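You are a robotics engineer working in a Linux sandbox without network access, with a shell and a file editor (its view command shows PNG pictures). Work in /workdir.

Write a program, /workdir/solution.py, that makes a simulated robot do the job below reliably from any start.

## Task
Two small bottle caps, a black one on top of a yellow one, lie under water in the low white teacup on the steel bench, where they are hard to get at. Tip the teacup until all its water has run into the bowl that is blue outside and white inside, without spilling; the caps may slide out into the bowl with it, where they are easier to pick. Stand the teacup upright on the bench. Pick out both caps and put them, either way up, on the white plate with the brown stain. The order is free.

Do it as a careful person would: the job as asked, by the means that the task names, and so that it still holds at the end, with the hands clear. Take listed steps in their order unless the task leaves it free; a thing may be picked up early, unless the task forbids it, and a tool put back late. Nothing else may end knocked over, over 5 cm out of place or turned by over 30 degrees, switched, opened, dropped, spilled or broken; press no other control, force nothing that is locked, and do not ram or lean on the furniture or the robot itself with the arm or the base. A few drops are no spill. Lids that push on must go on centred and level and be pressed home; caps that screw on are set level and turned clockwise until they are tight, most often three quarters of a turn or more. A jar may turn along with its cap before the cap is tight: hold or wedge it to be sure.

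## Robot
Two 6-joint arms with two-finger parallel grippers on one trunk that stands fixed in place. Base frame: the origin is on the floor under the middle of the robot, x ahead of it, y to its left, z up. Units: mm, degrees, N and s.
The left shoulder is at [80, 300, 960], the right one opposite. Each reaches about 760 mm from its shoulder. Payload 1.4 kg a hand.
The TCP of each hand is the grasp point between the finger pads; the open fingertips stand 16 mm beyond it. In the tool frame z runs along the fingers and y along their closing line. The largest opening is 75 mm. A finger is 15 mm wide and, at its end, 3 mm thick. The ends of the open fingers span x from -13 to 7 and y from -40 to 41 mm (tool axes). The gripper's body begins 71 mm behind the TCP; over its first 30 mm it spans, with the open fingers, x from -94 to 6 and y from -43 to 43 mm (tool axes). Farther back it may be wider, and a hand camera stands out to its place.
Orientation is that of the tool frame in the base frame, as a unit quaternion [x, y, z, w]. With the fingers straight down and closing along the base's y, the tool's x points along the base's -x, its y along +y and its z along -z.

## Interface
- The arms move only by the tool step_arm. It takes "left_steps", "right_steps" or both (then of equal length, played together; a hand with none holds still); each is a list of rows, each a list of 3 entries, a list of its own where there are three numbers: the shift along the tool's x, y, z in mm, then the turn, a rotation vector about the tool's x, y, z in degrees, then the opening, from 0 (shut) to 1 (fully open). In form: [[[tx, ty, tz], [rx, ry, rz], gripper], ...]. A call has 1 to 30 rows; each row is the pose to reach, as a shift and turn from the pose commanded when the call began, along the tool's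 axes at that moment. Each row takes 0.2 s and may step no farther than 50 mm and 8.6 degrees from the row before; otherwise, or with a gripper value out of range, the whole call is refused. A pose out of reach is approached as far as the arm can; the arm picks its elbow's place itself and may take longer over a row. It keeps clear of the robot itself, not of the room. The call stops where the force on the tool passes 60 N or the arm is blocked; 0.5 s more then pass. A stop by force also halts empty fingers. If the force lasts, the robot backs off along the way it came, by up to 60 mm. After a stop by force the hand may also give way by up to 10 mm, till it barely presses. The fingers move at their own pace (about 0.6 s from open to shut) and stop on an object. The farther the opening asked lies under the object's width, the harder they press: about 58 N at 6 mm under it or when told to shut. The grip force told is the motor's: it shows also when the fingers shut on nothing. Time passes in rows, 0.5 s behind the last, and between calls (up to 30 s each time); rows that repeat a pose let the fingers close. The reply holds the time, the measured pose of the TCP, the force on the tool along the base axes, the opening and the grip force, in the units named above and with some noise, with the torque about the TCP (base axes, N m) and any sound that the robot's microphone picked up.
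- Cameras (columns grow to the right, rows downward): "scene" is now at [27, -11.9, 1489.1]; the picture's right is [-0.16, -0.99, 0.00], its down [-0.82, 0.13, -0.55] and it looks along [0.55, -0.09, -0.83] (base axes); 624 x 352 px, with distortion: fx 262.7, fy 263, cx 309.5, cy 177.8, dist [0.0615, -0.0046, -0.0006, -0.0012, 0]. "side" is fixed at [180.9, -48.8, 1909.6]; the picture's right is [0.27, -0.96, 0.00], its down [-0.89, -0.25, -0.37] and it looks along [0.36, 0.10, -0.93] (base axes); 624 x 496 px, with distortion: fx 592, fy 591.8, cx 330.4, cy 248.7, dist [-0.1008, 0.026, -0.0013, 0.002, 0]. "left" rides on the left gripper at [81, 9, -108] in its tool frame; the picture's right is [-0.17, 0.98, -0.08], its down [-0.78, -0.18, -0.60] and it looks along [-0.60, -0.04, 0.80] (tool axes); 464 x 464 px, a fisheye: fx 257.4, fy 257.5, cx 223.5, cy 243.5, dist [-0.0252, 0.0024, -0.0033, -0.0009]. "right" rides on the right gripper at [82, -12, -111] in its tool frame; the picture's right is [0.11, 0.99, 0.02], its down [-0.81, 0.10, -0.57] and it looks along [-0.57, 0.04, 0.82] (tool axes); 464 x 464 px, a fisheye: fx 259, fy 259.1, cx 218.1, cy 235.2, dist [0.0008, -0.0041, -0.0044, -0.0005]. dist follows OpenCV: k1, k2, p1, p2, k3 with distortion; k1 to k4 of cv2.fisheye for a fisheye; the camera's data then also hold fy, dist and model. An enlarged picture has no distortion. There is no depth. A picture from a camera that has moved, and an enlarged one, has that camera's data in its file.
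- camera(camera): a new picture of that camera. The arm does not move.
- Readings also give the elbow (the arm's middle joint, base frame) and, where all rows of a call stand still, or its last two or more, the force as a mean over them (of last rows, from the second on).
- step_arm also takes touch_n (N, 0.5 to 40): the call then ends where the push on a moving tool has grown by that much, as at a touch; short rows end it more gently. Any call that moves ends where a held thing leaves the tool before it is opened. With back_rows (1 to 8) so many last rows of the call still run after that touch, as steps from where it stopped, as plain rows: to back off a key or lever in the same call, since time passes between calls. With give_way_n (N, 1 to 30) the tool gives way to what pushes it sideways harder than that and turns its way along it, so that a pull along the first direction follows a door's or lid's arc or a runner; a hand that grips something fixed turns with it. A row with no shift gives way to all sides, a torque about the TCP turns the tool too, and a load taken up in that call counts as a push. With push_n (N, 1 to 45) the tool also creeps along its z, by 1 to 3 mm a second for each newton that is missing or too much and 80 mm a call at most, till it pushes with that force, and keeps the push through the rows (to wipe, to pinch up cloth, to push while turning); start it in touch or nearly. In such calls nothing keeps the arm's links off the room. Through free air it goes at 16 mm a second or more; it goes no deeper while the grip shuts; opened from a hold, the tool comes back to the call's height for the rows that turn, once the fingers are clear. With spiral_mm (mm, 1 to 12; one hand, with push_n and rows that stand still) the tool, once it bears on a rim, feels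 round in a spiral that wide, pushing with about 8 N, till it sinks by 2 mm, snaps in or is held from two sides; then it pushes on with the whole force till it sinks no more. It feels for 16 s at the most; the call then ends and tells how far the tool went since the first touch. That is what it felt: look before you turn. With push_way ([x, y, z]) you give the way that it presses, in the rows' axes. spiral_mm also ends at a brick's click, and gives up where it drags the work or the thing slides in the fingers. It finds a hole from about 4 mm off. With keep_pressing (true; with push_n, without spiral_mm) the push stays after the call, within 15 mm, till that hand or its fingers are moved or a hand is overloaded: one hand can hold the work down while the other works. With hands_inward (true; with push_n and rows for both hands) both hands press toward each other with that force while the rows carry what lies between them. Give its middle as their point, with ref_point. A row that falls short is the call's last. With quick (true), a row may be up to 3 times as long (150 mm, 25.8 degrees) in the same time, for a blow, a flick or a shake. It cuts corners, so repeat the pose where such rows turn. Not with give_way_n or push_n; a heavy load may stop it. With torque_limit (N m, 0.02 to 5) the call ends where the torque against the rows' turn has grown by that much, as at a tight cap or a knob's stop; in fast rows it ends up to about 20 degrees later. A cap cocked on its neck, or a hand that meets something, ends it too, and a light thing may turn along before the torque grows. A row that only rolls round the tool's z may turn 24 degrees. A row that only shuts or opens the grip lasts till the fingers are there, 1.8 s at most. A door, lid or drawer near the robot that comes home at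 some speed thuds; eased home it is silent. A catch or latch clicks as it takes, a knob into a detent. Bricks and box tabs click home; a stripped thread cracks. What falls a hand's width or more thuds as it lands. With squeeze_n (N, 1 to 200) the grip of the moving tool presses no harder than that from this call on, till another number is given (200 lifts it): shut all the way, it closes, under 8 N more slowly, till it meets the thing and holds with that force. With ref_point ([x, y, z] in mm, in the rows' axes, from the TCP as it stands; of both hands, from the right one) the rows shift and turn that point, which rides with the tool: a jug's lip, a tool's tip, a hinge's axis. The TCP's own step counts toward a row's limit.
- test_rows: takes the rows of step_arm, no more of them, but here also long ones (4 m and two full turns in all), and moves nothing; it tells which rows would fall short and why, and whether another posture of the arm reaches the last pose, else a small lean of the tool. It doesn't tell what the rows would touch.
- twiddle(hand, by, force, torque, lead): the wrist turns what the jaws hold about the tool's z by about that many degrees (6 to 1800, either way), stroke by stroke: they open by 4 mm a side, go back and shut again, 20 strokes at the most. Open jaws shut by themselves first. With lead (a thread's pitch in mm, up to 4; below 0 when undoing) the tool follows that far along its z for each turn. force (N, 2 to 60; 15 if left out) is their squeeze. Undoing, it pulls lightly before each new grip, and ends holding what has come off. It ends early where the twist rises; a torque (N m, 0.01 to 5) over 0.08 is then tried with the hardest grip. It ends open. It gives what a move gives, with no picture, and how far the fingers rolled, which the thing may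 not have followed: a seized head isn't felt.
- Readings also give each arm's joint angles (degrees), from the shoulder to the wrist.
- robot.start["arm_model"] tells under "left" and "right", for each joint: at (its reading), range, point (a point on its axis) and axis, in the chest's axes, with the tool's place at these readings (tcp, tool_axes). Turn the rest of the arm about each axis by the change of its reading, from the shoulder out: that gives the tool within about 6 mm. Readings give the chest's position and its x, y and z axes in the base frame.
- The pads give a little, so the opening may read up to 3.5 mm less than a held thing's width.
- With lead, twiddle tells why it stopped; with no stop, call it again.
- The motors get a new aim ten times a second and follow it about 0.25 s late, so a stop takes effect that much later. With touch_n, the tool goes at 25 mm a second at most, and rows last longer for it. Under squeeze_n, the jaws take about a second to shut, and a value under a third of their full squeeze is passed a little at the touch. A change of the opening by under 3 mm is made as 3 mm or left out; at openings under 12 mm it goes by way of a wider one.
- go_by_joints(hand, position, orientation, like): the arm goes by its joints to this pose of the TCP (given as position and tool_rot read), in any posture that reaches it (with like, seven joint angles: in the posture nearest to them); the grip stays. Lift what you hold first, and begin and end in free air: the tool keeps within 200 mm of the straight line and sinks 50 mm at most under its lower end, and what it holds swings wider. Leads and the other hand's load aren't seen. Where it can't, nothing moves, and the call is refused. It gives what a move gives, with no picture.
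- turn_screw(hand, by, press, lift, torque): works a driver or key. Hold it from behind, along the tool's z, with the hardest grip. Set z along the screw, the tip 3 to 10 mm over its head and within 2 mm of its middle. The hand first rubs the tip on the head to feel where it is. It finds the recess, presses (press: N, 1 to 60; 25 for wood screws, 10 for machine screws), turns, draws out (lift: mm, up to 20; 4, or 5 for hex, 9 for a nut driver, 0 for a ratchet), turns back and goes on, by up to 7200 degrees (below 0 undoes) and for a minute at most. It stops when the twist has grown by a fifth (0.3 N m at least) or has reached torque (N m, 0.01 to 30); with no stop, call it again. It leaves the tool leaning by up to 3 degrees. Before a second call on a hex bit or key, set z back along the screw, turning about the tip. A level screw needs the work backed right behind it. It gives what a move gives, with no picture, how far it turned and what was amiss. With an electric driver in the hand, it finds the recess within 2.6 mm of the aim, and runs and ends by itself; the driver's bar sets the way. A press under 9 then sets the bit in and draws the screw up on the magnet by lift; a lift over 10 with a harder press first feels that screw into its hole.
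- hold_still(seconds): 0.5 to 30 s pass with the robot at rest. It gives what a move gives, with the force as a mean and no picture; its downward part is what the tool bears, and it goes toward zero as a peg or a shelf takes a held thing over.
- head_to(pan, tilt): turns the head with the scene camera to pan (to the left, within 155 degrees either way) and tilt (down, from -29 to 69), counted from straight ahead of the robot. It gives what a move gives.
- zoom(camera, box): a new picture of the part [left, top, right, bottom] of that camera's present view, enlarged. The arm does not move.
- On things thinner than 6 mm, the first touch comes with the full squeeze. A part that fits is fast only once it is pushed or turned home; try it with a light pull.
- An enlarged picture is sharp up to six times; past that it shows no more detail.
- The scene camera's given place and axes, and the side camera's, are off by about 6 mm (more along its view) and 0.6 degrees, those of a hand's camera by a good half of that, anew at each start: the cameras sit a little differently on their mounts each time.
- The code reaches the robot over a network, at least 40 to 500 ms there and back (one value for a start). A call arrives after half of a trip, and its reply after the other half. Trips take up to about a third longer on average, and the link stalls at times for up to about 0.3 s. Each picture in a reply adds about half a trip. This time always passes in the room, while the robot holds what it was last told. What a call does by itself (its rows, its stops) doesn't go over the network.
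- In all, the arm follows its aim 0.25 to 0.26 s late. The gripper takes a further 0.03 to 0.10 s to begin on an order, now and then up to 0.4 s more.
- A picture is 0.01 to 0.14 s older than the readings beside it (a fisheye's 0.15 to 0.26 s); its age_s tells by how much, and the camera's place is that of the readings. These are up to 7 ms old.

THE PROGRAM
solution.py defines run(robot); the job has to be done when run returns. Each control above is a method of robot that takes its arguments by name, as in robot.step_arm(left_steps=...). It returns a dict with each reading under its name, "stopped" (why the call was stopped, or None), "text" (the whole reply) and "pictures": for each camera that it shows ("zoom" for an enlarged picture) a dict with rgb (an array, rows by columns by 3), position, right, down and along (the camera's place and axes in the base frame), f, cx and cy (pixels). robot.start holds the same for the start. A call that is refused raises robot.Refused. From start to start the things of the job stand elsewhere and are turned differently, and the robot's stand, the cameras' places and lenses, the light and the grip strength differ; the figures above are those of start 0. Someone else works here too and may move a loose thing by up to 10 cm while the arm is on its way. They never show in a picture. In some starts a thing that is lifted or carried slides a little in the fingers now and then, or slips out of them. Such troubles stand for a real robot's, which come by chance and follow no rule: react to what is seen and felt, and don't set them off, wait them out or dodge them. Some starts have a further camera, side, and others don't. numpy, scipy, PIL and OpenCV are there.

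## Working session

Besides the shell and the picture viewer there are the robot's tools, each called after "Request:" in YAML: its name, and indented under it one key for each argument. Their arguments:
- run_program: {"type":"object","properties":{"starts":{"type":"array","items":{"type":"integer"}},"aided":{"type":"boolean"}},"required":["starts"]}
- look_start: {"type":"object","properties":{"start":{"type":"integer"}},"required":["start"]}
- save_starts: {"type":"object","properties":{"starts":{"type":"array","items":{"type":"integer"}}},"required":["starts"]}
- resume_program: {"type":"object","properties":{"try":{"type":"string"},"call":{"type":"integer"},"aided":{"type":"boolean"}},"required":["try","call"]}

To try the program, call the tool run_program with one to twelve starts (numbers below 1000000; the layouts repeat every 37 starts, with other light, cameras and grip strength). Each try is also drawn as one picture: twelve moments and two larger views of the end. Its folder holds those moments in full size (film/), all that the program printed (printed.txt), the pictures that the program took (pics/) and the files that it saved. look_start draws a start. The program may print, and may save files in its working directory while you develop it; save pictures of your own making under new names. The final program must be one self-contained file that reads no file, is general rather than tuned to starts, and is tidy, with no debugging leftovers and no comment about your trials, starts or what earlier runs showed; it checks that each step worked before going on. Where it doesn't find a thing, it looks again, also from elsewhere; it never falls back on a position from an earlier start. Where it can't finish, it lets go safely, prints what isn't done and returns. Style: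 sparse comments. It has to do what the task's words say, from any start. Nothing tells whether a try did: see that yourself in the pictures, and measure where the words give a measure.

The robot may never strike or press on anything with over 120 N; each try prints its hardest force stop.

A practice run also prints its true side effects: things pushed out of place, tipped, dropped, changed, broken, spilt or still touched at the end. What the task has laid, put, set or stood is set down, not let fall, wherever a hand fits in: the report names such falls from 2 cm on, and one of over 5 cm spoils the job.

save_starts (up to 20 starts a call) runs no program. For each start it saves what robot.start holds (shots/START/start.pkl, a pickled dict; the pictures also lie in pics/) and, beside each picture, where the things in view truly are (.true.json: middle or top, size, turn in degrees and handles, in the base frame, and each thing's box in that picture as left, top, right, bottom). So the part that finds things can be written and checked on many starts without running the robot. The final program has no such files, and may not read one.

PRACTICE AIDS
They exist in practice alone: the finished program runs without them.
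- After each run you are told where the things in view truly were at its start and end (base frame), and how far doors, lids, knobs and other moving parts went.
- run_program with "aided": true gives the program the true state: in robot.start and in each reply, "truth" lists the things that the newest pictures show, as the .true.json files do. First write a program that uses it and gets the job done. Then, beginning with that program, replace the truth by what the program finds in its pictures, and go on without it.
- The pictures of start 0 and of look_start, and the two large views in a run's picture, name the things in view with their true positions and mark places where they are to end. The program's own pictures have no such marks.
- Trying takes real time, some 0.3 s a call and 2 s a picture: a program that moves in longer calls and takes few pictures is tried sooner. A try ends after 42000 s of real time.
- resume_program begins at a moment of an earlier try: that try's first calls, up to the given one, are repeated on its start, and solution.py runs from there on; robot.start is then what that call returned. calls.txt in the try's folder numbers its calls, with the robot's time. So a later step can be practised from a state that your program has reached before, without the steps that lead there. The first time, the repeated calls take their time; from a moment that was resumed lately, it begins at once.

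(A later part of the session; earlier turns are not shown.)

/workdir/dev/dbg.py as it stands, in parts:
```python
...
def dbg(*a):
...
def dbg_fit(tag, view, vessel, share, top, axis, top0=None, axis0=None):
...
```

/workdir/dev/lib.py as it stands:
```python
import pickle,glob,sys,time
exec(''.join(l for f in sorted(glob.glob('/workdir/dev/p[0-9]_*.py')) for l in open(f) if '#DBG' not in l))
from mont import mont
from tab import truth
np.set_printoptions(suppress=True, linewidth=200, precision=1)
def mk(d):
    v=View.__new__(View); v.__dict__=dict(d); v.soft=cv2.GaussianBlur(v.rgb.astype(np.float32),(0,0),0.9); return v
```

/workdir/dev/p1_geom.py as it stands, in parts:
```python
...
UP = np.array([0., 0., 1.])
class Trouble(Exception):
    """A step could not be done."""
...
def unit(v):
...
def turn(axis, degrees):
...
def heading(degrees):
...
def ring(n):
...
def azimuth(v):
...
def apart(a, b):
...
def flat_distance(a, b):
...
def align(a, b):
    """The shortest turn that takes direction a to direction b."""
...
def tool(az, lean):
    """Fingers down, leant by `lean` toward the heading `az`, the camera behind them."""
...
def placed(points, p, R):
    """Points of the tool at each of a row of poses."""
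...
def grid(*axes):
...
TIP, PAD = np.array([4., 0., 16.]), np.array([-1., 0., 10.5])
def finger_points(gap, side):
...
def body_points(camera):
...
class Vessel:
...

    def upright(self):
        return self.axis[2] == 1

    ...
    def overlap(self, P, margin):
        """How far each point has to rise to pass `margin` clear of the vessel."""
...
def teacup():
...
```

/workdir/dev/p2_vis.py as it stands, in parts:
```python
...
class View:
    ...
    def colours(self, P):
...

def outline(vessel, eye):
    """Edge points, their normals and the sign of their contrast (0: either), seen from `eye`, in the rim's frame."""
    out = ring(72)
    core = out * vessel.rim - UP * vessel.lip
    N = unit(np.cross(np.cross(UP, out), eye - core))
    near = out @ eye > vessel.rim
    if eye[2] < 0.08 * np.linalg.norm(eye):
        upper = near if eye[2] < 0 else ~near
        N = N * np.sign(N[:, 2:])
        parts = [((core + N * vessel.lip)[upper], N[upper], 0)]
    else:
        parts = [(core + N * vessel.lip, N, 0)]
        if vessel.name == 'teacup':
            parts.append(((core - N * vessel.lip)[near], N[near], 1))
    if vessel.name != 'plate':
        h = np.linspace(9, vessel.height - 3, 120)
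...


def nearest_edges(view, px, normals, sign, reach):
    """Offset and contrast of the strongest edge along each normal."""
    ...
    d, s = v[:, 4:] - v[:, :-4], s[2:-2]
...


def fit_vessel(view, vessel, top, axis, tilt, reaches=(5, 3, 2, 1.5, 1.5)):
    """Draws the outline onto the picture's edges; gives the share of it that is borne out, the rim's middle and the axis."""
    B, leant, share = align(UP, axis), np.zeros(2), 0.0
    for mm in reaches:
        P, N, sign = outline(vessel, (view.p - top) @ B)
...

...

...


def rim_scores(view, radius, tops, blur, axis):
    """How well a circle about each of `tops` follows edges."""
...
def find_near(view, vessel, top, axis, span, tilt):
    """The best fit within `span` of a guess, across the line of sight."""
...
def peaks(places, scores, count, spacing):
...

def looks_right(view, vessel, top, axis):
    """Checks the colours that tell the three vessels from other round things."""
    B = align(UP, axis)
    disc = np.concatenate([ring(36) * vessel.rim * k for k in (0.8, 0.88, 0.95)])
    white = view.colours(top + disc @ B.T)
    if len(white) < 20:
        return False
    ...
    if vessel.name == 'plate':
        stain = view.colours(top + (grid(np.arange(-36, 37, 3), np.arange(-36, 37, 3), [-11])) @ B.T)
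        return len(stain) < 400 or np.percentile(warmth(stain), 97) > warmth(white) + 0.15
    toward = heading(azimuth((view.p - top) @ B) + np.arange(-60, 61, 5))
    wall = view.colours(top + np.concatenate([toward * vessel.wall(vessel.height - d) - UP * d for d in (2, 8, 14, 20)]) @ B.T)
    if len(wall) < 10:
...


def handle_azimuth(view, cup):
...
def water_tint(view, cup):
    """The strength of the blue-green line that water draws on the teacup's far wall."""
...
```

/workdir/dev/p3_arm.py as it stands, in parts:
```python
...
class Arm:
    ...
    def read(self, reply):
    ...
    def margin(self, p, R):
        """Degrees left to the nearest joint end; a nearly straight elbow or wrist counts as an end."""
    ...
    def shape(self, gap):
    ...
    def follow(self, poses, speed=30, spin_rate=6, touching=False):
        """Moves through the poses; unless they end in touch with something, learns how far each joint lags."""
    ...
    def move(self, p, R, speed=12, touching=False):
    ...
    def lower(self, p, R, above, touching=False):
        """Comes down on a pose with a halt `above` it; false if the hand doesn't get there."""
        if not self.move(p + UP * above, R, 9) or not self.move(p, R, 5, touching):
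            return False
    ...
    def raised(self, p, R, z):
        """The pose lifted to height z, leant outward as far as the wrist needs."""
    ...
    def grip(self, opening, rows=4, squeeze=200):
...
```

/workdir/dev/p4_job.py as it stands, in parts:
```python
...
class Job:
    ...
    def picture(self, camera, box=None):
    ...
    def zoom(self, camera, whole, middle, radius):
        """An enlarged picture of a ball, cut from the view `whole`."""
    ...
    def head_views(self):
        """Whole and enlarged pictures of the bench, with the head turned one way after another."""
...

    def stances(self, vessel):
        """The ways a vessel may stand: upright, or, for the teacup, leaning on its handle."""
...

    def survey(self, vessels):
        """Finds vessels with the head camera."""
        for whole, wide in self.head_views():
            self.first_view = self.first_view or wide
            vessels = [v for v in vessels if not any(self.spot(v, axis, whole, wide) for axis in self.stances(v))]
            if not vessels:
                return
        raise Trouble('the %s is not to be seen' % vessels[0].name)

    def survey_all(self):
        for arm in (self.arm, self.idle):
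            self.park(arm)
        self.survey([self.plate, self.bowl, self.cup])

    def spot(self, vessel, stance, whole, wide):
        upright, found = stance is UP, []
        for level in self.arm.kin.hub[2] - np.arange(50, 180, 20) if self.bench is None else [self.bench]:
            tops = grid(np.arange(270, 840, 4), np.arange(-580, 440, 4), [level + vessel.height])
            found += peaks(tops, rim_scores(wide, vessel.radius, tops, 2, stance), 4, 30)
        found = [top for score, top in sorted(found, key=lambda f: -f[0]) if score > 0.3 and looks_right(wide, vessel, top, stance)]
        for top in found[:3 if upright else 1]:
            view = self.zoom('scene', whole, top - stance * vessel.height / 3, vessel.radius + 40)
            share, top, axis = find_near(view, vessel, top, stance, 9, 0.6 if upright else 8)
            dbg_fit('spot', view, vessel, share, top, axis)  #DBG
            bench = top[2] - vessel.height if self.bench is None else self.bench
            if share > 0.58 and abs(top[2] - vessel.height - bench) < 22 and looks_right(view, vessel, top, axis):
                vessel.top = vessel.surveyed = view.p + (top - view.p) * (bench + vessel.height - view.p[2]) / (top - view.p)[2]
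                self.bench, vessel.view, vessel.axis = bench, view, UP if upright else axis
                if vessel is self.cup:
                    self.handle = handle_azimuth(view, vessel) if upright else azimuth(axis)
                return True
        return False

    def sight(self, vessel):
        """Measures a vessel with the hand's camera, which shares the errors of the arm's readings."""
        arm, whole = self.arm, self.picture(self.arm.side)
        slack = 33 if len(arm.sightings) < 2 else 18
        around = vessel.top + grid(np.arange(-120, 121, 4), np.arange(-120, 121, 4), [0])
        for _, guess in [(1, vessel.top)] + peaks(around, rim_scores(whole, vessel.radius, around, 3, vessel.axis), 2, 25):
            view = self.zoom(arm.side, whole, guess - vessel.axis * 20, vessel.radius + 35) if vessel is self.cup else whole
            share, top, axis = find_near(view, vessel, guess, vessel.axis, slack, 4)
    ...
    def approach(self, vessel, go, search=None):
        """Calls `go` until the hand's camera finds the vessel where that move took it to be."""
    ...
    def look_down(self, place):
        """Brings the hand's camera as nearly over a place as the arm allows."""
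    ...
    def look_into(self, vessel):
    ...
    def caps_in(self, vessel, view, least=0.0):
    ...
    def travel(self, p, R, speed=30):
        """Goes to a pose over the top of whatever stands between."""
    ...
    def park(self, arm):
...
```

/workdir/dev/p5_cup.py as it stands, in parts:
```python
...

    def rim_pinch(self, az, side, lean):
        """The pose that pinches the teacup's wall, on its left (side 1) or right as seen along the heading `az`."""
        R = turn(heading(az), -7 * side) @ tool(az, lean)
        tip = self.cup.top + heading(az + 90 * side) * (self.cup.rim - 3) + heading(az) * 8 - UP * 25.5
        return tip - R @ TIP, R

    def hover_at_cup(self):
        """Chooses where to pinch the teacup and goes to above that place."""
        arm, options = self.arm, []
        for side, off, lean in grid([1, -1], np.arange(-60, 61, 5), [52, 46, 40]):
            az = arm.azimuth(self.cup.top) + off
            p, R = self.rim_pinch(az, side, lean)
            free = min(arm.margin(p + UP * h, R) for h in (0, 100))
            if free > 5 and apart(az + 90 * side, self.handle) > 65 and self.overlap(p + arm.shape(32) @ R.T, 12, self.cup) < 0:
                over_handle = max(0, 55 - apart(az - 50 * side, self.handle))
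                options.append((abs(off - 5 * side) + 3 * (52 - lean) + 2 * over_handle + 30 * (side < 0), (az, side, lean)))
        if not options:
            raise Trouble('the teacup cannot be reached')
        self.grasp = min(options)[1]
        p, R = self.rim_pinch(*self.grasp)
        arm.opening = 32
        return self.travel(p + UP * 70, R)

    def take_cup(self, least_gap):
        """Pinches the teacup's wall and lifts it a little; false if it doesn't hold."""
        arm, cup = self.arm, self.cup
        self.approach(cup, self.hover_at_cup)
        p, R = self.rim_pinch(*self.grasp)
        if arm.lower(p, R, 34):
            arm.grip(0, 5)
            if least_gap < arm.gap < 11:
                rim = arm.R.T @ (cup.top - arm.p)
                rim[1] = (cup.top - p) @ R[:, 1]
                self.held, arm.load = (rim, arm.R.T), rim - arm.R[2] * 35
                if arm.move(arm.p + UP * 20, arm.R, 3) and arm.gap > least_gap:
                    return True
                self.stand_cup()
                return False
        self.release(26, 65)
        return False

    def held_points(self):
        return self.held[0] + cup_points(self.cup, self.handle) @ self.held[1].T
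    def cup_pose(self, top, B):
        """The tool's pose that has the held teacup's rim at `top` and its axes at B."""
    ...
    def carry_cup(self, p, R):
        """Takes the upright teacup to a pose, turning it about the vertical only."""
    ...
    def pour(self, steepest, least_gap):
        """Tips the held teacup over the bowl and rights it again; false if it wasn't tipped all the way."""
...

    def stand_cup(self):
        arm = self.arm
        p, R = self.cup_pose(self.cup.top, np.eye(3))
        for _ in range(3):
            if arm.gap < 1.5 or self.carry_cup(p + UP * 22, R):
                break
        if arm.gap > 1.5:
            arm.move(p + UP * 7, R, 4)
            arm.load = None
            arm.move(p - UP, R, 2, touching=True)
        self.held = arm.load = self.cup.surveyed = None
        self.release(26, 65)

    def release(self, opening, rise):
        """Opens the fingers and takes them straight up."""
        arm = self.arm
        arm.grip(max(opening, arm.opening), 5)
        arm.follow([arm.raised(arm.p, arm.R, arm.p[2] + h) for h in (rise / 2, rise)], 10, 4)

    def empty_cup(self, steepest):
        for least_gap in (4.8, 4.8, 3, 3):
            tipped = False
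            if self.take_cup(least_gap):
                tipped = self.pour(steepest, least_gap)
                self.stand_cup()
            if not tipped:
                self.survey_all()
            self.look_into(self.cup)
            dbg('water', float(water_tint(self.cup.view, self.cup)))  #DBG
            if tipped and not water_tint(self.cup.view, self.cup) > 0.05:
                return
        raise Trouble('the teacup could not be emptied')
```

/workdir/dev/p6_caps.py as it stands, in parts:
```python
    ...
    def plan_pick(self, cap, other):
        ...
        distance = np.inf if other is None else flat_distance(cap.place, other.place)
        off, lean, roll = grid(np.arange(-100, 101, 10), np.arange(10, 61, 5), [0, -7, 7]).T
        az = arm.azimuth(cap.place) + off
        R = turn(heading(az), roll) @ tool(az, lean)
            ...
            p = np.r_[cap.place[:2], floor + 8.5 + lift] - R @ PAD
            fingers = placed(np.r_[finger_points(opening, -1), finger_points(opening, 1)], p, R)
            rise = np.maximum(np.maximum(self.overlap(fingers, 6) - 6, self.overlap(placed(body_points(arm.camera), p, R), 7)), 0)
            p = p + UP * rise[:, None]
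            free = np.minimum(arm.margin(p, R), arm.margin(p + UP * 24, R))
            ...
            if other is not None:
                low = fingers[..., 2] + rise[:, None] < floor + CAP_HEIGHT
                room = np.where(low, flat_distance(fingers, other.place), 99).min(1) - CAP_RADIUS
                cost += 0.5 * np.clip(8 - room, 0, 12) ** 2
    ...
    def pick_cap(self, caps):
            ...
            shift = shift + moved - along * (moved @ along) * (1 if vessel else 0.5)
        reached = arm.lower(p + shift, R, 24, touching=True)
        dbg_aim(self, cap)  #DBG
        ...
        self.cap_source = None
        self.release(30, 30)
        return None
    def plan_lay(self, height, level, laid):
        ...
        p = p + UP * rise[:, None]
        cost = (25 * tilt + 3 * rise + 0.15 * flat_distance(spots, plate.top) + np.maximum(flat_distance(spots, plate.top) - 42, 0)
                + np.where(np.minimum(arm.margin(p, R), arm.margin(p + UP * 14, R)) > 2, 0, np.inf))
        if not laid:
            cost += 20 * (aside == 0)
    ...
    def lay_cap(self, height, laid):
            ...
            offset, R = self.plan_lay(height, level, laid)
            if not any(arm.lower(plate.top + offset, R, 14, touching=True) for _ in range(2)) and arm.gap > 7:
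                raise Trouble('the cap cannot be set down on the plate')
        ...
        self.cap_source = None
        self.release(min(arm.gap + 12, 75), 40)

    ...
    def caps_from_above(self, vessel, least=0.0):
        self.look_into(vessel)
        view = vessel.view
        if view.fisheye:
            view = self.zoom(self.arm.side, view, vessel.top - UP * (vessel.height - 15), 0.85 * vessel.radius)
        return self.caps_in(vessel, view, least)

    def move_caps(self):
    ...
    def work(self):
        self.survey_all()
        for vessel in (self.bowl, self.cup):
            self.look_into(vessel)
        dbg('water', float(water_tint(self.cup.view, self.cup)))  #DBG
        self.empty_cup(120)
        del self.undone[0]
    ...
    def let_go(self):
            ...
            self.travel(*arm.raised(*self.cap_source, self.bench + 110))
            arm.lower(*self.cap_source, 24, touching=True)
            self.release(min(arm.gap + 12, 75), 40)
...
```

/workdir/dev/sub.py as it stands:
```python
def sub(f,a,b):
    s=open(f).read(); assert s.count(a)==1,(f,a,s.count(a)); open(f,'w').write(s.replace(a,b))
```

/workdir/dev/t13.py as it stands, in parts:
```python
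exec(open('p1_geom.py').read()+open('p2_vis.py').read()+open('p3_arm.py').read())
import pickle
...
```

```bash
cd /workdir/dev; cat > t19.py <<'E'
import sys,lib
from lib import *
src=open('p2_vis.py').read(); a=src.index('def outline'); b=src.index('def nearest_edges'); O=src[a:b]
old="""        parts = [(core + N * vessel.lip, N, 0)]
        if vessel.name == 'teacup':
            parts.append(((core - N * vessel.lip)[near], N[near], 1))
"""
var={'now':old,
'neg':"""        parts = [((core + N * vessel.lip)[~near], N[~near], 0),((core - N * vessel.lip)[near], N[near], 1),((core + N * vessel.lip)[near], N[near], -1)]
""",
'drop':"""        parts = [((core + N * vessel.lip)[~near], N[~near], 0),((core - N * vessel.lip)[near], N[near], 1)]
"""}
V=teacup()
fs=sorted(glob.glob('../runs/01[56]*/d00[3568]_s*_teacup.pkl'))+['../runs/016_start114/d009_spot_teacup.pkl']
for f in fs:
    D=pickle.load(open(f,'rb')); v=mk(D['view']); out=[]
    for k,t in var.items():
        exec(O.replace(old,t),lib.__dict__)
        if 'd009' in f: r=fit_vessel(v,V,np.array([570,-87,910.]),turn(heading(22),37)@UP,8)
        elif 'spot' in f: r=find_near(v,V,D['top']+[2,-2,0],UP,9,0.6)
        else: r=find_near(v,V,D['top0'],UP,18,4)
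        out.append('%.2f %s %s'%(r[0],(r[1]-D['top']).round().astype(int),np.degrees(r[2][:2]).round().astype(int)))
    print(f[17:-11],int(np.degrees(np.arcsin(unit(v.p-D['top'])[2]))),' | '.join(out))
E
python3 t19.py | tr -s ' '
```

```text
0/d003_spot 48 0.97 [0 0 0] [-1 0] | 0.97 [0 0 0] [-1 0] | 0.99 [ 1 0 -1] [-1 0]
0/d005_sight 84 0.74 [0 0 0] [ -2 -12] | 0.76 [0 0 0] [ -3 -13] | 0.72 [ 1 2 -12] [10 13]
0/d006_sight 22 0.85 [0 0 0] [ 0 -1] | 0.84 [0 0 0] [ 0 -1] | 0.91 [0 0 0] [ 0 -1]
0/d008_sight 67 0.99 [0 0 0] [-1 -2] | 0.99 [0 0 0] [-1 -2] | 0.99 [0 0 0] [ 0 -2]
4/d003_spot 48 0.93 [0 0 0] [-1 -1] | 0.97 [0 0 0] [-1 -1] | 0.98 [ 1 0 -1] [-1 -1]
4/d005_sight 55 0.99 [0 0 0] [0 0] | 0.99 [0 0 0] [0 0] | 0.98 [0 0 0] [0 0]
4/d006_sight 22 0.99 [0 0 0] [0 0] | 0.99 [0 0 0] [0 0] | 1.00 [0 0 0] [0 0]
4/d008_sight 55 0.99 [0 0 0] [0 0] | 0.99 [0 0 0] [0 0] | 1.00 [0 0 0] [0 0]
112/d003_spot 47 0.97 [0 0 0] [-1 0] | 0.97 [0 0 0] [-1 0] | 0.98 [ 1 0 -1] [-1 0]
112/d005_sight 62 0.77 [0 0 0] [-3 -3] | 0.95 [-2 0 3] [-1 -2] | 0.91 [-2 0 3] [-1 -1]
112/d006_sight 24 0.96 [0 0 0] [0 0] | 0.97 [0 0 0] [0 0] | 0.99 [0 0 0] [-1 0]
112/d008_sight 83 0.85 [0 0 0] [ 7 -12] | 0.81 [ -3 1 -16] [3 9] | 0.82 [0 0 0] [ 7 -12]
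113/d003_spot 52 0.80 [1 0 2] [ 2 -1] | 0.97 [0 0 0] [-1 -1] | 0.98 [ 0 0 -1] [-1 -1]
113/d005_sight 63 0.79 [0 0 0] [ 5 -2] | 0.89 [-2 1 0] [-1 0] | 0.88 [-2 1 0] [0 0]
113/d006_sight 26 0.89 [0 0 0] [-1 1] | 0.96 [0 0 0] [-1 1] | 0.96 [0 0 0] [-1 1]
113/d008_sight 60 0.89 [0 0 0] [4 0] | 0.92 [-2 0 -1] [-1 0] | 0.91 [-2 0 -1] [-1 -1]
114/d003_spot 47 0.97 [0 0 0] [-1 0] | 0.97 [0 0 0] [-1 0] | 0.98 [ 1 0 -1] [-1 0]
114/d005_sight 63 0.79 [0 0 0] [-1 -5] | 0.98 [-1 -2 5] [ 2 -3] | 0.99 [-1 -2 5] [ 2 -3]
114/d006_sight 20 0.97 [0 0 0] [1 0] | 0.97 [0 0 0] [1 0] | 0.97 [0 0 0] [1 0]
116/d003_spot 53 0.97 [0 0 0] [-1 0] | 0.96 [0 0 0] [-1 0] | 0.98 [0 0 0] [-1 0]
116/d005_sight 57 0.66 [0 0 0] [ 1 -3] | 0.74 [-2 0 0] [-4 -1] | 0.68 [-2 1 0] [-4 -1]
116/d006_sight 57 0.63 [ 0 0 -1] [ 1 -3] | 0.76 [-2 0 -1] [-4 -1] | 0.75 [-2 0 -1] [-4 -1]
117/d003_spot 46 0.77 [0 0 0] [-1 0] | 0.97 [0 0 0] [-1 -1] | 0.99 [ 1 0 -1] [-1 -1]
117/d005_sight 63 0.80 [0 0 0] [-4 -6] | 0.88 [-5 -1 5] [-3 -5] | 0.91 [-4 0 5] [-3 -5]
117/d006_sight 20 0.91 [0 0 0] [1 0] | 0.93 [0 0 0] [0 0] | 0.95 [0 0 0] [0 0]
117/d008_sight 63 0.81 [0 0 0] [-5 -4] | 0.87 [-4 -1 5] [-3 -2] | 0.89 [-4 -1 4] [-4 -3]
118/d003_spot 48 0.91 [-1 0 -1] [-1 0] | 0.94 [-1 0 0] [-1 0] | 0.97 [ 0 -1 -1] [-1 0]
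118/d005_sight 56 0.75 [0 0 0] [ 4 -1] | 0.96 [-2 1 0] [-1 0] | 0.98 [-2 1 0] [-1 0]
118/d006_sight 22 0.97 [0 0 0] [-1 1] | 0.97 [0 0 0] [-1 1] | 0.99 [0 0 0] [-1 1]
118/d008_sight 56 0.95 [0 0 0] [-1 0] | 0.95 [0 0 0] [-1 0] | 0.96 [0 0 0] [-1 0]
119/d003_spot 53 0.94 [0 0 0] [-1 0] | 0.97 [0 0 1] [-1 0] | 1.00 [0 0 0] [-1 0]
119/d005_sight 59 0.96 [0 0 0] [-1 -1] | 0.96 [0 0 0] [-1 -1] | 0.99 [0 0 0] [-1 -1]
119/d006_sight 22 0.97 [0 0 0] [-1 2] | 0.97 [0 0 0] [-1 2] | 0.98 [0 0 0] [-1 2]
119/d008_sight 61 0.96 [0 0 0] [-1 -1] | 0.97 [0 0 0] [-1 -1] | 0.99 [0 0 0] [-1 -1]
120/d003_spot 47 0.92 [0 0 0] [-1 0] | 0.98 [0 0 0] [-1 0] | 0.99 [ 0 0 -1] [-1 0]
120/d005_sight 54 0.99 [0 0 0] [-4 -1] | 0.99 [0 0 0] [-4 -1] | 1.00 [0 0 0] [-4 -1]
120/d006_sight 23 0.91 [0 0 0] [-1 -1] | 0.90 [0 0 0] [-1 0] | 0.92 [0 0 0] [-2 -1]
120/d008_sight 57 0.98 [0 0 0] [-1 -1] | 0.98 [0 0 0] [-1 -1] | 0.99 [0 0 0] [-1 -1]
114/d009_spot 48 0.59 [ 5 -9 21] [ 12 -31] | 0.79 [ 5 -9 22] [ 12 -30] | 0.85 [ 6 -9 20] [ 12 -30]
```

```bash
cd /workdir/dev; python3 - <<'E'
from sub import sub
sub('p2_vis.py',"""        parts = [(core + N * vessel.lip, N, 0)]
        if vessel.name == 'teacup':
            parts.append(((core - N * vessel.lip)[near], N[near], 1))
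""","""        near &= vessel.name == 'teacup'
        parts = [(core + N * vessel.lip, N, -1 * near), ((core - N * vessel.lip)[near], N[near], 1)]
""")
sub('p2_vis.py',"def looks_right(view, vessel, top, axis):","def looks_right(view, vessel, top):")
sub('p2_vis.py',"""    B = align(UP, axis)
    disc = np.concatenate([ring(36) * vessel.rim * k for k in (0.8, 0.88, 0.95)])
    white = view.colours(top + disc @ B.T)
""","""    white = view.colours(top + np.concatenate([ring(36) * vessel.rim * k for k in (0.8, 0.88, 0.95)]))
""")
sub('p2_vis.py',"top + (grid(np.arange(-36, 37, 3), np.arange(-36, 37, 3), [-11])) @ B.T)","top + grid(np.arange(-36, 37, 3), np.arange(-36, 37, 3), [-11]))")
sub('p2_vis.py',"azimuth((view.p - top) @ B) + np.arange(-60, 61, 5))\n    wall","azimuth(view.p - top) + np.arange(-60, 61, 5))\n    wall")
sub('p2_vis.py',"for d in (2, 8, 14, 20)]) @ B.T)","for d in (2, 8, 14, 20)]))")
s=open('p4_job.py').read()
a=s.index("    def stances(self"); b=s.index("    def sight(")
s=s[:a]+'''    def survey(self, vessels):
        """Finds vessels with the head camera."""
        for whole, wide in self.head_views():
            self.first_view = self.first_view or wide
            vessels = [v for v in vessels if not (self.spot(v, whole, wide) or v is self.cup and self.spot_leaning(whole, wide))]
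            if not vessels:
                return
        raise Trouble('the %s is not to be seen' % vessels[0].name)

    def survey_all(self):
        for arm in (self.arm, self.idle):
            self.park(arm)
        self.survey([self.plate, self.bowl, self.cup])

    def spot(self, vessel, whole, wide):
        found = []
        for level in self.arm.kin.hub[2] - np.arange(50, 180, 20) if self.bench is None else [self.bench]:
            tops = grid(np.arange(270, 840, 4), np.arange(-580, 440, 4), [level + vessel.height])
            found += peaks(tops, rim_scores(wide, vessel.radius, tops, 2, UP), 4, 30)
        found = [top for score, top in sorted(found, key=lambda f: -f[0]) if score > 0.3 and looks_right(wide, vessel, top)]
        for top in found[:3]:
            view = self.zoom('scene', whole, top - UP * vessel.height / 3, vessel.radius + 40)
            share, top, _ = find_near(view, vessel, top, UP, 9, 0.6)
            dbg_fit('spot', view, vessel, share, top, UP)  #DBG
            bench = top[2] - vessel.height if self.bench is None else self.bench
            if share > 0.58 and abs(top[2] - vessel.height - bench) < 22 and looks_right(view, vessel, top):
                self.bench = bench
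                vessel.set_surveyed(view, top, UP, bench)
                if vessel is self.cup:
                    self.handle = handle_azimuth(view, vessel)
                return True
        return False

    def spot_leaning(self, whole, wide):
        """Looks near its last place for a teacup that has slipped and come to rest on its handle."""
        cup, steps = self.cup, np.arange(-90, 91, 3)
        if cup.top is None:
            return False
        tops = np.r_[cup.top[:2], self.bench + cup.height] + grid(steps, steps, [0])
        axes = turn(heading(self.handle + np.arange(30, 151, 5)), 38) @ UP
        guesses = [peaks(tops, rim_scores(wide, cup.radius, tops, 2, axis), 1, 0)[0] + (axis,) for axis in axes]
        view = self.zoom('scene', whole, max(guesses, key=lambda guess: guess[0])[1] - UP * 20, cup.radius + 50)
        share, top, axis = max((fit_vessel(view, cup, top, axis, 8) for _, top, axis in guesses), key=lambda fit: fit[0])
        dbg_fit('lean', view, cup, share, top, axis)  #DBG
        if share > 0.6:
            cup.set_surveyed(view, top, axis, self.bench)
            self.handle = azimuth(axis)
        return share > 0.6

'''+s[b:]
open('p4_job.py','w').write(s)
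sub('p1_geom.py',"""    def upright(self):""","""    def set_surveyed(self, view, top, axis, bench):
        self.top = self.surveyed = view.p + (top - view.p) * (bench + self.height - view.p[2]) / (top - view.p)[2]
        self.view, self.axis = view, axis

    def upright(self):""")
sub('p2_vis.py',"def fit_vessel(view, vessel, top, axis, tilt, reaches=(5, 3, 2, 1.5, 1.5)):","def fit_vessel(view, vessel, top, axis, tilt):")
sub('p2_vis.py',"for mm in reaches:","for mm in (5, 3, 2, 1.5, 1.5):")
sub('p3_arm.py','''"""Comes down on a pose with a halt `above` it; false if the hand doesn't get there."""
        if not self.move(p + UP * above, R, 9)''','''"""Comes down on a pose with a halt at the offset `above`; false if the hand doesn't get there."""
        if not self.move(p + above, R, 9)''')

s=open('p5_cup.py').read()
a=s.index("    def rim_pinch("); b=s.index("    def held_points(")
s=s[:a]+'''    def rim_pinch(self, az, side, lean):
        """The pose that pinches the teacup's wall, on its left (side 1) or right as seen along the heading `az`."""
        cup, B = self.cup, align(UP, self.cup.axis)
        R = B @ turn(heading(az), -7 * side) @ tool(az, lean)
        tip = cup.top + B @ (heading(az + 90 * side) * (cup.rim - 3) + heading(az) * 8 - UP * 25.5)
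        return tip - R @ TIP, R

    def hover_at_cup(self):
        """Chooses where to pinch the teacup and goes to above that place."""
        arm, cup, options = self.arm, self.cup, []
        for side, off, lean in grid([1, -1], np.arange(-60, 61, 5), [52, 46, 40]):
            az = arm.azimuth(cup.top) + off
            p, R = self.rim_pinch(az, side, lean)
            free = min(arm.margin(p + cup.axis * h, R) for h in (0, 100))
            if free > 5 and apart(az + 90 * side, self.handle) > 65 and self.overlap(p + arm.shape(32) @ R.T, 12, cup) < 0:
                over_handle = max(0, 55 - apart(az - 50 * side, self.handle))
                options.append((abs(off - 5 * side) + 3 * (52 - lean) + 2 * over_handle + 30 * (side < 0), (az, side, lean)))
        if not options:
            raise Trouble('the teacup cannot be reached')
        self.grasp = min(options)[1]
        p, R = self.rim_pinch(*self.grasp)
        arm.opening = 32
        return self.travel(p + cup.axis * 70, R)

    def take_cup(self, least_gap):
        """Pinches the teacup's wall and lifts it a little; false if it doesn't hold."""
        arm, cup = self.arm, self.cup
        self.approach(cup, self.hover_at_cup)
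        p, R = self.rim_pinch(*self.grasp)
        if arm.lower(p, R, cup.axis * 34):
            arm.grip(0, 5)
        if not least_gap < arm.gap < 11:
            self.release(26, cup.axis * 65)
            return False
        rim = arm.R.T @ (cup.top - arm.p)
        rim[1] = (cup.top - p) @ R[:, 1]
        self.held, arm.load = (rim, arm.R.T @ align(UP, cup.axis)), rim - 35 * cup.axis @ arm.R
        cup.top, cup.axis = cup.top - cup.axis * [70, 70, 0], UP
        return arm.move(*self.cup_pose(cup.top + UP * 20, np.eye(3)), 3) and arm.gap > least_gap

'''+s[b:]
a=s.index("    def stand_cup(")
s=s[:a]+'''    def stand_cup(self):
        arm = self.arm
        p, R = self.cup_pose(self.cup.top, np.eye(3))
        for _ in range(3):
            if arm.gap < 1.5 or self.carry_cup(p + UP * 24, R):
                break
        if arm.gap > 1.5:
            # The flat fingers close farther on the curved wall the nearer to the rim they have slid.
            slid = np.interp(arm.gap, [3, 4.8], [12, 0])
            arm.move(p + UP * (slid + 7), R, 4)
            arm.load = None
            arm.move(p + UP * (slid - 2), R, 2, touching=True)
        self.held = arm.load = None
        self.release(26, UP * 65)

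    def release(self, opening, away):
        """Opens the fingers and takes them straight away."""
        arm = self.arm
        arm.grip(max(opening, arm.opening), 5)
        arm.follow([arm.raised(arm.p + away * k, arm.R, 0) for k in (0.5, 1)], 10, 4)

    def empty_cup(self, steepest):
        cup = self.cup
        for least_gap in (4.8, 4.8, 4.8, 3, 3, 2):
            tipped = self.take_cup(least_gap) and self.pour(steepest, least_gap)
            if self.held is not None:
                self.stand_cup()
            self.survey_all()
            dbg('water', float(water_tint(cup.view, cup)))  #DBG
            if tipped and cup.upright() and not water_tint(cup.view, cup) > 0.035:
                return
        raise Trouble('the teacup could not be emptied')

'''
open('p5_cup.py','w').write(s)
sub('p6_caps.py',"""        for vessel in (self.bowl, self.cup):
            self.look_into(vessel)
        dbg('water', float(water_tint(self.cup.view, self.cup)))  #DBG
""","""        self.look_into(self.bowl)
""")
sub('p6_caps.py',"arm.lower(p + shift, R, 24, touching","arm.lower(p + shift, R, UP * 24, touching")
sub('p6_caps.py',"R, 14, touching","R, UP * 14, touching")
sub('p6_caps.py',"*self.cap_source, 24, touching","*self.cap_source, UP * 24, touching")
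sub('p6_caps.py',"self.release(30, 30)","self.release(30, UP * 30)")
s=open('p6_caps.py').read().replace("75), 40)","75), UP * 40)"); open('p6_caps.py','w').write(s)
sub('p6_caps.py',"""            fingers = placed(np.r_[finger_points(opening, -1), finger_points(opening, 1)], p, R)
            rise = np.maximum(np.maximum(self.overlap(fingers, 6) - 6, self.overlap(placed(body_points(arm.camera), p, R), 7)), 0)
""","""            shape = arm.shape(opening)
            hand = placed(shape, p, R)
            rise = np.maximum(self.overlap(hand + UP * np.interp(shape[:, 2:], [-100, -80, -25, -10], [0, 6, 11, 6]), 6), 0)
""")
sub('p6_caps.py',"low = fingers[..., 2]","low = hand[..., 2]")
sub('p6_caps.py',"flat_distance(fingers, other.place)","flat_distance(hand, other.place)")
sub('p6_caps.py',"np.arange(10, 61, 5), [0, -7, 7]).T\n        az = arm.azimuth(cap","np.arange(10, 61, 2.5), [0, -7, 7]).T\n        az = arm.azimuth(cap")
sub('p6_caps.py',"""        cost = (25 * tilt + 3 * rise + 0.15 * flat_distance(spots, plate.top) + np.maximum(flat_distance(spots, plate.top) - 42, 0)
                + np.where(np.minimum(arm.margin(p, R), arm.margin(p + UP * 14, R)) > 2, 0, np.inf))
""","""        free, outward = np.minimum(arm.margin(p, R), arm.margin(p + UP * 14, R)), flat_distance(spots, plate.top)
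        cost = 25 * tilt + 3 * rise + 0.15 * outward + np.maximum(outward - 42, 0) + np.where(free > 2, -0.3 * np.minimum(free, 16), np.inf)
""")
sub('p6_caps.py',"""        self.look_into(vessel)
        view = vessel.view
        if view.fisheye:
            view = self.zoom(self.arm.side, view, vessel.top - UP * (vessel.height - 15), 0.85 * vessel.radius)
        return self.caps_in(vessel, view, least)
""","""        if vessel is self.bowl:
            self.look_into(vessel)
        else:
            self.look_down(vessel.top)
            vessel.view = self.picture(self.arm.side)
        view = self.zoom(self.arm.side, vessel.view, vessel.top - UP * (vessel.height - 15), 0.85 * vessel.radius)
        return self.caps_in(vessel, view, least)
""")
E
./build.sh
```

```text
(no output)
```

Request:
run_program:
  starts: [114,121,122,123,124,125,126,127,128,129]
  aided: true

```text
start 114: the program ran to its end; ended at 181 s after 89 calls; force stops 0; side effects: none; picture: runs/019_start114/film.png
truly, at the start (base frame, mm): used teacup middle [560.0, -111.0, 876.0], turned -84.0 degrees; used bowl middle [568.0, -384.0, 879.0], turned 28.0 degrees; steel bench top top [722.0, 341.0, 845.0], turned -84.0 degrees; drink bottle cap middle [558.0, -100.0, 871.0], turned -84.0 degrees; used plate middle [610.0, 191.0, 855.0], turned -9.0 degrees; steel bench drawer middle [554.0, 323.0, 704.0], slid to 0.0 (shut 0.0, open 605.0); used paper cup middle [624.0, 425.0, 874.0], turned -89.0 degrees; used fork middle [424.0, 670.0, 856.0], turned -84.0 degrees; used teaspoon middle [518.0, 690.0, 852.0], turned -107.0 degrees; bread crumb middle [569.0, 688.0, 849.0], turned -48.0 degrees
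truly, at the end (base frame, mm): used teacup middle [568.0, -108.0, 876.0], turned -70.0 degrees; used bowl middle [569.0, -384.0, 879.0], turned 28.0 degrees; steel bench top top [722.0, 341.0, 845.0], turned -84.0 degrees; drink bottle cap middle [565.0, 187.0, 857.0], turned 174.0 degrees; used plate middle [611.0, 192.0, 855.0], turned -9.0 degrees; lid middle [608.0, 147.0, 858.0], turned -126.0 degrees; used fork middle [424.0, 670.0, 856.0], turned -84.0 degrees; used teaspoon middle [518.0, 690.0, 852.0], turned -107.0 degrees; dish brush middle [352.0, 864.0, 865.0], turned -84.0 degrees; bread crumb middle [569.0, 688.0, 849.0], turned -48.0 degrees; used paper cup middle [624.0, 425.0, 874.0], turned -89.0 degrees
truly, parts that move: steel bench drawer slides from 0 (shut) to 605 (open) mm: 0 at the start, 0 to 0 on the way, 0 at the end

start 121: the program ran to its end; ended at 163 s after 90 calls; force stops 0; side effects: none; picture: runs/019_start121/film.png
truly, at the start (base frame, mm): used teacup middle [481.0, -123.0, 876.0], turned -95.0 degrees; used bowl middle [417.0, -293.0, 879.0], turned 57.0 degrees; steel bench top top [725.0, 291.0, 845.0], turned -95.0 degrees; drink bottle cap middle [482.0, -111.0, 871.0], turned -95.0 degrees; used plate middle [526.0, 96.0, 855.0], turned -156.0 degrees; steel bench drawer middle [557.0, 305.0, 704.0], slid to 0.0 (shut 0.0, open 605.0); used paper cup middle [662.0, 361.0, 874.0], turned -89.0 degrees; dish rack middle [854.0, -291.0, 909.0], turned -95.0 degrees; used fork middle [494.0, 671.0, 856.0], turned -95.0 degrees; used teaspoon middle [620.0, 655.0, 852.0], turned -104.0 degrees
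truly, at the end (base frame, mm): used teacup middle [494.0, -117.0, 876.0], turned -86.0 degrees; used bowl middle [417.0, -293.0, 879.0], turned 57.0 degrees; steel bench top top [725.0, 291.0, 845.0], turned -95.0 degrees; drink bottle cap middle [499.0, 110.0, 857.0], turned 168.0 degrees; used plate middle [528.0, 99.0, 855.0], turned -155.0 degrees; lid middle [518.0, 56.0, 858.0], turned 141.0 degrees; used fork middle [494.0, 671.0, 856.0], turned -95.0 degrees; dish brush middle [460.0, 874.0, 865.0], turned -95.0 degrees; used teaspoon middle [620.0, 655.0, 852.0], turned -104.0 degrees
truly, parts that move: steel bench drawer slides from 0 (shut) to 605 (open) mm: 0 at the start, 0 to 0 on the way, 0 at the end

start 122: the program ran to its end; ended at 170 s after 92 calls; force stops 0; side effects: none; picture: runs/019_start122/film.png
truly, at the start (base frame, mm): used teacup middle [503.0, -181.0, 885.0], turned -90.0 degrees; used bowl middle [468.0, -413.0, 888.0], turned 164.0 degrees; steel bench top top [713.0, 251.0, 854.0], turned -90.0 degrees; drink bottle cap middle [503.0, -169.0, 880.0], turned -90.0 degrees; used plate middle [558.0, 9.0, 864.0], turned -41.0 degrees; steel bench drawer middle [544.0, 251.0, 713.0], slid to 0.0 (shut 0.0, open 605.0); used paper cup middle [650.0, 342.0, 884.0], turned -99.0 degrees; used fork middle [452.0, 611.0, 865.0], turned -90.0 degrees; used teaspoon middle [538.0, 588.0, 862.0], turned -110.0 degrees; bread crumb middle [640.0, 611.0, 858.0], turned -24.0 degrees; bread crumb middle [630.0, 633.0, 857.0], turned -55.0 degrees; bread crumb middle [683.0, 615.0, 858.0], turned 68.0 degrees; pump bottle of dish soap middle [802.0, 471.0, 923.0], turned -90.0 degrees
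truly, at the end (base frame, mm): used teacup middle [510.0, -180.0, 885.0], turned -89.0 degrees; used bowl middle [468.0, -413.0, 888.0], turned 164.0 degrees; steel bench top top [713.0, 251.0, 854.0], turned -90.0 degrees; drink bottle cap middle [548.0, -29.0, 867.0], turned 131.0 degrees; used plate middle [559.0, 9.0, 864.0], turned -41.0 degrees; lid middle [531.0, 27.0, 877.0], turned 32.0 degrees; used fork middle [452.0, 611.0, 865.0], turned -90.0 degrees; used teaspoon middle [538.0, 588.0, 862.0], turned -110.0 degrees; dish brush middle [402.0, 811.0, 874.0], turned -90.0 degrees
truly, parts that move: steel bench drawer slides from 0 (shut) to 605 (open) mm: 0 at the start, 0 to 0 on the way, 0 at the end

start 123: the program ran to its end; ended at 196 s after 88 calls; force stops 0; side effects: none; picture: runs/019_start123/film.png
truly, at the start (base frame, mm): used teacup middle [480.0, -97.0, 888.0], turned -88.0 degrees; used bowl middle [400.0, -275.0, 891.0], turned 25.0 degrees; steel bench top top [678.0, 341.0, 857.0], turned -88.0 degrees; drink bottle cap middle [479.0, -85.0, 883.0], turned -88.0 degrees; used plate middle [432.0, 236.0, 867.0], turned -1.0 degrees; steel bench drawer middle [509.0, 336.0, 716.0], slid to 0.0 (shut 0.0, open 605.0); used paper cup middle [572.0, 416.0, 887.0], turned -30.0 degrees; dish rack middle [848.0, -248.0, 919.0], turned -89.0 degrees; used fork middle [407.0, 693.0, 868.0], turned -88.0 degrees; used teaspoon middle [497.0, 710.0, 864.0], turned -70.0 degrees; return tray middle [830.0, 260.0, 868.0], turned -112.0 degrees; bread crumb middle [557.0, 714.0, 861.0], turned 94.0 degrees; bread crumb middle [595.0, 699.0, 861.0], turned -22.0 degrees
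truly, at the end (base frame, mm): used teacup middle [478.0, -96.0, 888.0], turned -94.0 degrees; used bowl middle [400.0, -275.0, 891.0], turned 25.0 degrees; steel bench top top [678.0, 341.0, 857.0], turned -88.0 degrees; drink bottle cap middle [393.0, 227.0, 870.0], turned -100.0 degrees; used plate middle [432.0, 236.0, 867.0], turned -1.0 degrees; lid middle [447.0, 208.0, 870.0], turned 157.0 degrees; used fork middle [407.0, 693.0, 868.0], turned -88.0 degrees; used teaspoon middle [497.0, 710.0, 864.0], turned -70.0 degrees; used paper cup middle [572.0, 416.0, 887.0], turned -30.0 degrees; dish brush middle [351.0, 892.0, 877.0], turned -88.0 degrees; bread crumb middle [557.0, 714.0, 861.0], turned 94.0 degrees; bread crumb middle [595.0, 699.0, 861.0], turned -22.0 degrees; bread crumb middle [584.0, 721.0, 860.0], turned -53.0 degrees
truly, parts that move: steel bench drawer slides from 0 (shut) to 605 (open) mm: 0 at the start, 0 to 0 on the way, 0 at the end

start 124: the program ran to its end; ended at 204 s after 89 calls; force stops 0; side effects: none; picture: runs/019_start124/film.png
truly, at the start (base frame, mm): used teacup middle [502.0, -157.0, 888.0], turned -95.0 degrees; used bowl middle [600.0, -366.0, 891.0], turned 72.0 degrees; steel bench top top [748.0, 256.0, 857.0], turned -95.0 degrees; drink bottle cap middle [503.0, -146.0, 883.0], turned -95.0 degrees; used plate middle [500.0, 92.0, 867.0], turned -72.0 degrees; steel bench drawer middle [579.0, 270.0, 715.0], slid to 0.0 (shut 0.0, open 605.0); used paper cup middle [661.0, 321.0, 886.0], turned -105.0 degrees; used fork middle [517.0, 636.0, 867.0], turned -95.0 degrees; used teaspoon middle [629.0, 662.0, 864.0], turned -86.0 degrees
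truly, at the end (base frame, mm): used teacup middle [507.0, -154.0, 888.0], turned -93.0 degrees; used bowl middle [600.0, -366.0, 891.0], turned 72.0 degrees; steel bench top top [748.0, 256.0, 857.0], turned -95.0 degrees; drink bottle cap middle [476.0, 124.0, 869.0], turned 175.0 degrees; used plate middle [505.0, 99.0, 867.0], turned -75.0 degrees; lid middle [520.0, 79.0, 869.0], turned 45.0 degrees; used fork middle [517.0, 636.0, 867.0], turned -95.0 degrees; dish brush middle [484.0, 839.0, 876.0], turned -95.0 degrees
truly, parts that move: steel bench drawer slides from 0 (shut) to 605 (open) mm: 0 at the start, 0 to 0 on the way, 0 at the end; dryer start button slides from 0 (shut) to 4 (open) mm: -0 at the start, -0 to -0 on the way, -0 at the end

start 125: the program ran to its end; ended at 172 s after 91 calls; force stops 0; side effects: none; picture: runs/019_start125/film.png
truly, at the start (base frame, mm): used teacup middle [495.0, -127.0, 883.0], turned -94.0 degrees; used bowl middle [533.0, -388.0, 886.0], turned 23.0 degrees; steel bench top top [736.0, 289.0, 852.0], turned -94.0 degrees; drink bottle cap middle [496.0, -115.0, 878.0], turned -94.0 degrees; used plate middle [491.0, 138.0, 862.0], turned -44.0 degrees; steel bench drawer middle [567.0, 301.0, 711.0], slid to 0.0 (shut 0.0, open 605.0); used paper cup middle [713.0, 407.0, 882.0], turned -74.0 degrees; used fork middle [501.0, 667.0, 863.0], turned -94.0 degrees; used teaspoon middle [611.0, 660.0, 859.0], turned -82.0 degrees; dish rack middle [830.0, -299.0, 912.0], turned -93.0 degrees
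truly, at the end (base frame, mm): used teacup middle [494.0, -126.0, 883.0], turned -100.0 degrees; used bowl middle [533.0, -390.0, 886.0], turned 23.0 degrees; steel bench top top [736.0, 289.0, 852.0], turned -94.0 degrees; drink bottle cap middle [495.0, 99.0, 865.0], turned -36.0 degrees; used plate middle [494.0, 141.0, 862.0], turned -45.0 degrees; lid middle [468.0, 151.0, 865.0], turned -56.0 degrees; used fork middle [501.0, 667.0, 863.0], turned -94.0 degrees; dish brush middle [465.0, 870.0, 872.0], turned -94.0 degrees; used teaspoon middle [611.0, 660.0, 859.0], turned -82.0 degrees
truly, parts that move: steel bench drawer slides from 0 (shut) to 605 (open) mm: 0 at the start, 0 to 0 on the way, 0 at the end; dryer start button slides from 0 (shut) to 4 (open) mm: -0 at the start, -0 to -0 on the way, -0 at the end

start 126: the program ran to its end; ended at 171 s after 92 calls; force stops 0; side effects: none; picture: runs/019_start126/film.png
truly, at the start (base frame, mm): used teacup middle [475.0, -52.0, 881.0], turned -97.0 degrees; used bowl middle [548.0, -239.0, 884.0], turned 43.0 degrees; steel bench top top [735.0, 352.0, 850.0], turned -97.0 degrees; drink bottle cap middle [476.0, -40.0, 876.0], turned -97.0 degrees; used plate middle [507.0, 232.0, 860.0], turned 13.0 degrees; steel bench drawer middle [567.0, 372.0, 709.0], slid to 0.0 (shut 0.0, open 605.0); used paper cup middle [677.0, 473.0, 880.0], turned -109.0 degrees; used fork middle [519.0, 740.0, 861.0], turned -97.0 degrees
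truly, at the end (base frame, mm): used teacup middle [476.0, -53.0, 881.0], turned -95.0 degrees; used bowl middle [548.0, -239.0, 884.0], turned 43.0 degrees; steel bench top top [735.0, 352.0, 850.0], turned -97.0 degrees; drink bottle cap middle [523.0, 210.0, 863.0], turned -158.0 degrees; used plate middle [509.0, 234.0, 860.0], turned 12.0 degrees; lid middle [472.0, 234.0, 863.0], turned -27.0 degrees; used fork middle [519.0, 740.0, 861.0], turned -97.0 degrees; used teaspoon middle [588.0, 732.0, 857.0], turned -97.0 degrees
truly, parts that move: steel bench drawer slides from 0 (shut) to 605 (open) mm: 0 at the start, 0 to 0 on the way, 0 at the end; dryer start button slides from 0 (shut) to 4 (open) mm: -0 at the start, -0 to -0 on the way, -0 at the end

start 127: the program ran to its end; ended at 195 s after 88 calls; force stops 0; side effects: none; picture: runs/019_start127/film.png
truly, at the start (base frame, mm): used teacup middle [552.0, -104.0, 879.0], turned -86.0 degrees; used bowl middle [572.0, -345.0, 882.0], turned 19.0 degrees; steel bench top top [734.0, 342.0, 848.0], turned -86.0 degrees; drink bottle cap middle [551.0, -92.0, 874.0], turned -86.0 degrees; used plate middle [512.0, 150.0, 858.0], turned 12.0 degrees; steel bench drawer middle [564.0, 330.0, 706.0], slid to 0.0 (shut 0.0, open 605.0); used paper cup middle [690.0, 433.0, 877.0], turned -30.0 degrees; used fork middle [449.0, 683.0, 859.0], turned -86.0 degrees; used teaspoon middle [577.0, 676.0, 855.0], turned -113.0 degrees; bread crumb middle [616.0, 661.0, 850.0], turned -9.0 degrees
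truly, at the end (base frame, mm): used teacup middle [548.0, -24.0, 879.0], turned -75.0 degrees; used bowl middle [572.0, -345.0, 882.0], turned 19.0 degrees; steel bench top top [734.0, 342.0, 848.0], turned -86.0 degrees; drink bottle cap middle [473.0, 150.0, 860.0], turned 114.0 degrees; used plate middle [512.0, 150.0, 858.0], turned 12.0 degrees; lid middle [511.0, 110.0, 860.0], turned -103.0 degrees; used fork middle [449.0, 683.0, 859.0], turned -86.0 degrees; used teaspoon middle [577.0, 676.0, 855.0], turned -113.0 degrees; dish brush middle [385.0, 879.0, 867.0], turned -86.0 degrees
truly, parts that move: steel bench drawer slides from 0 (shut) to 605 (open) mm: 0 at the start, 0 to 0 on the way, 0 at the end

start 128: the program ran to its end; ended at 188 s after 91 calls; force stops 0; side effects: none; picture: runs/019_start128/film.png
truly, at the start (base frame, mm): used teacup middle [568.0, -84.0, 874.0], turned -85.0 degrees; used bowl middle [595.0, -259.0, 877.0], turned 85.0 degrees; steel bench top top [744.0, 364.0, 843.0], turned -85.0 degrees; drink bottle cap middle [567.0, -72.0, 869.0], turned -85.0 degrees; used plate middle [463.0, 163.0, 853.0], turned 68.0 degrees; steel bench drawer middle [575.0, 350.0, 702.0], slid to 0.0 (shut 0.0, open 605.0); used paper cup middle [719.0, 447.0, 873.0], turned -72.0 degrees; used fork middle [455.0, 702.0, 854.0], turned -85.0 degrees; used teaspoon middle [579.0, 686.0, 850.0], turned -45.0 degrees
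truly, at the end (base frame, mm): used teacup middle [562.0, -80.0, 874.0], turned -92.0 degrees; used bowl middle [595.0, -259.0, 877.0], turned 85.0 degrees; steel bench top top [744.0, 364.0, 843.0], turned -85.0 degrees; drink bottle cap middle [422.0, 160.0, 855.0], turned 130.0 degrees; used plate middle [463.0, 163.0, 853.0], turned 68.0 degrees; lid middle [472.0, 135.0, 856.0], turned 96.0 degrees; used fork middle [455.0, 702.0, 854.0], turned -85.0 degrees; dish brush middle [390.0, 897.0, 863.0], turned -85.0 degrees; used teaspoon middle [579.0, 686.0, 850.0], turned -45.0 degrees
truly, parts that move: steel bench drawer slides from 0 (shut) to 605 (open) mm: 0 at the start, 0 to 0 on the way, 0 at the end

start 129: the program ran to its end; ended at 187 s after 89 calls; force stops 0; side effects: none; picture: runs/019_start129/film.png
truly, at the start (base frame, mm): used teacup middle [571.0, -155.0, 871.0], turned -90.0 degrees; used bowl middle [591.0, -321.0, 874.0], turned -79.0 degrees; steel bench top top [784.0, 276.0, 840.0], turned -90.0 degrees; drink bottle cap middle [572.0, -143.0, 866.0], turned -90.0 degrees; used plate middle [515.0, 159.0, 850.0], turned 127.0 degrees; steel bench drawer middle [615.0, 276.0, 699.0], slid to 0.0 (shut 0.0, open 605.0); used paper cup middle [698.0, 325.0, 869.0], turned -76.0 degrees; used fork middle [525.0, 637.0, 851.0], turned -90.0 degrees; used teaspoon middle [637.0, 674.0, 847.0], turned -102.0 degrees; water bottle middle [792.0, 485.0, 947.0], turned 10.0 degrees
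truly, at the end (base frame, mm): used teacup middle [570.0, -154.0, 871.0], turned -94.0 degrees; used bowl middle [591.0, -322.0, 874.0], turned -79.0 degrees; steel bench top top [784.0, 276.0, 840.0], turned -90.0 degrees; drink bottle cap middle [526.0, 133.0, 852.0], turned -135.0 degrees; used plate middle [515.0, 159.0, 850.0], turned 127.0 degrees; lid middle [475.0, 157.0, 853.0], turned -108.0 degrees; used fork middle [525.0, 637.0, 851.0], turned -90.0 degrees; dish brush middle [476.0, 837.0, 860.0], turned -90.0 degrees
truly, parts that move: steel bench drawer slides from 0 (shut) to 605 (open) mm: 0 at the start, 0 to 0 on the way, 0 at the end
```

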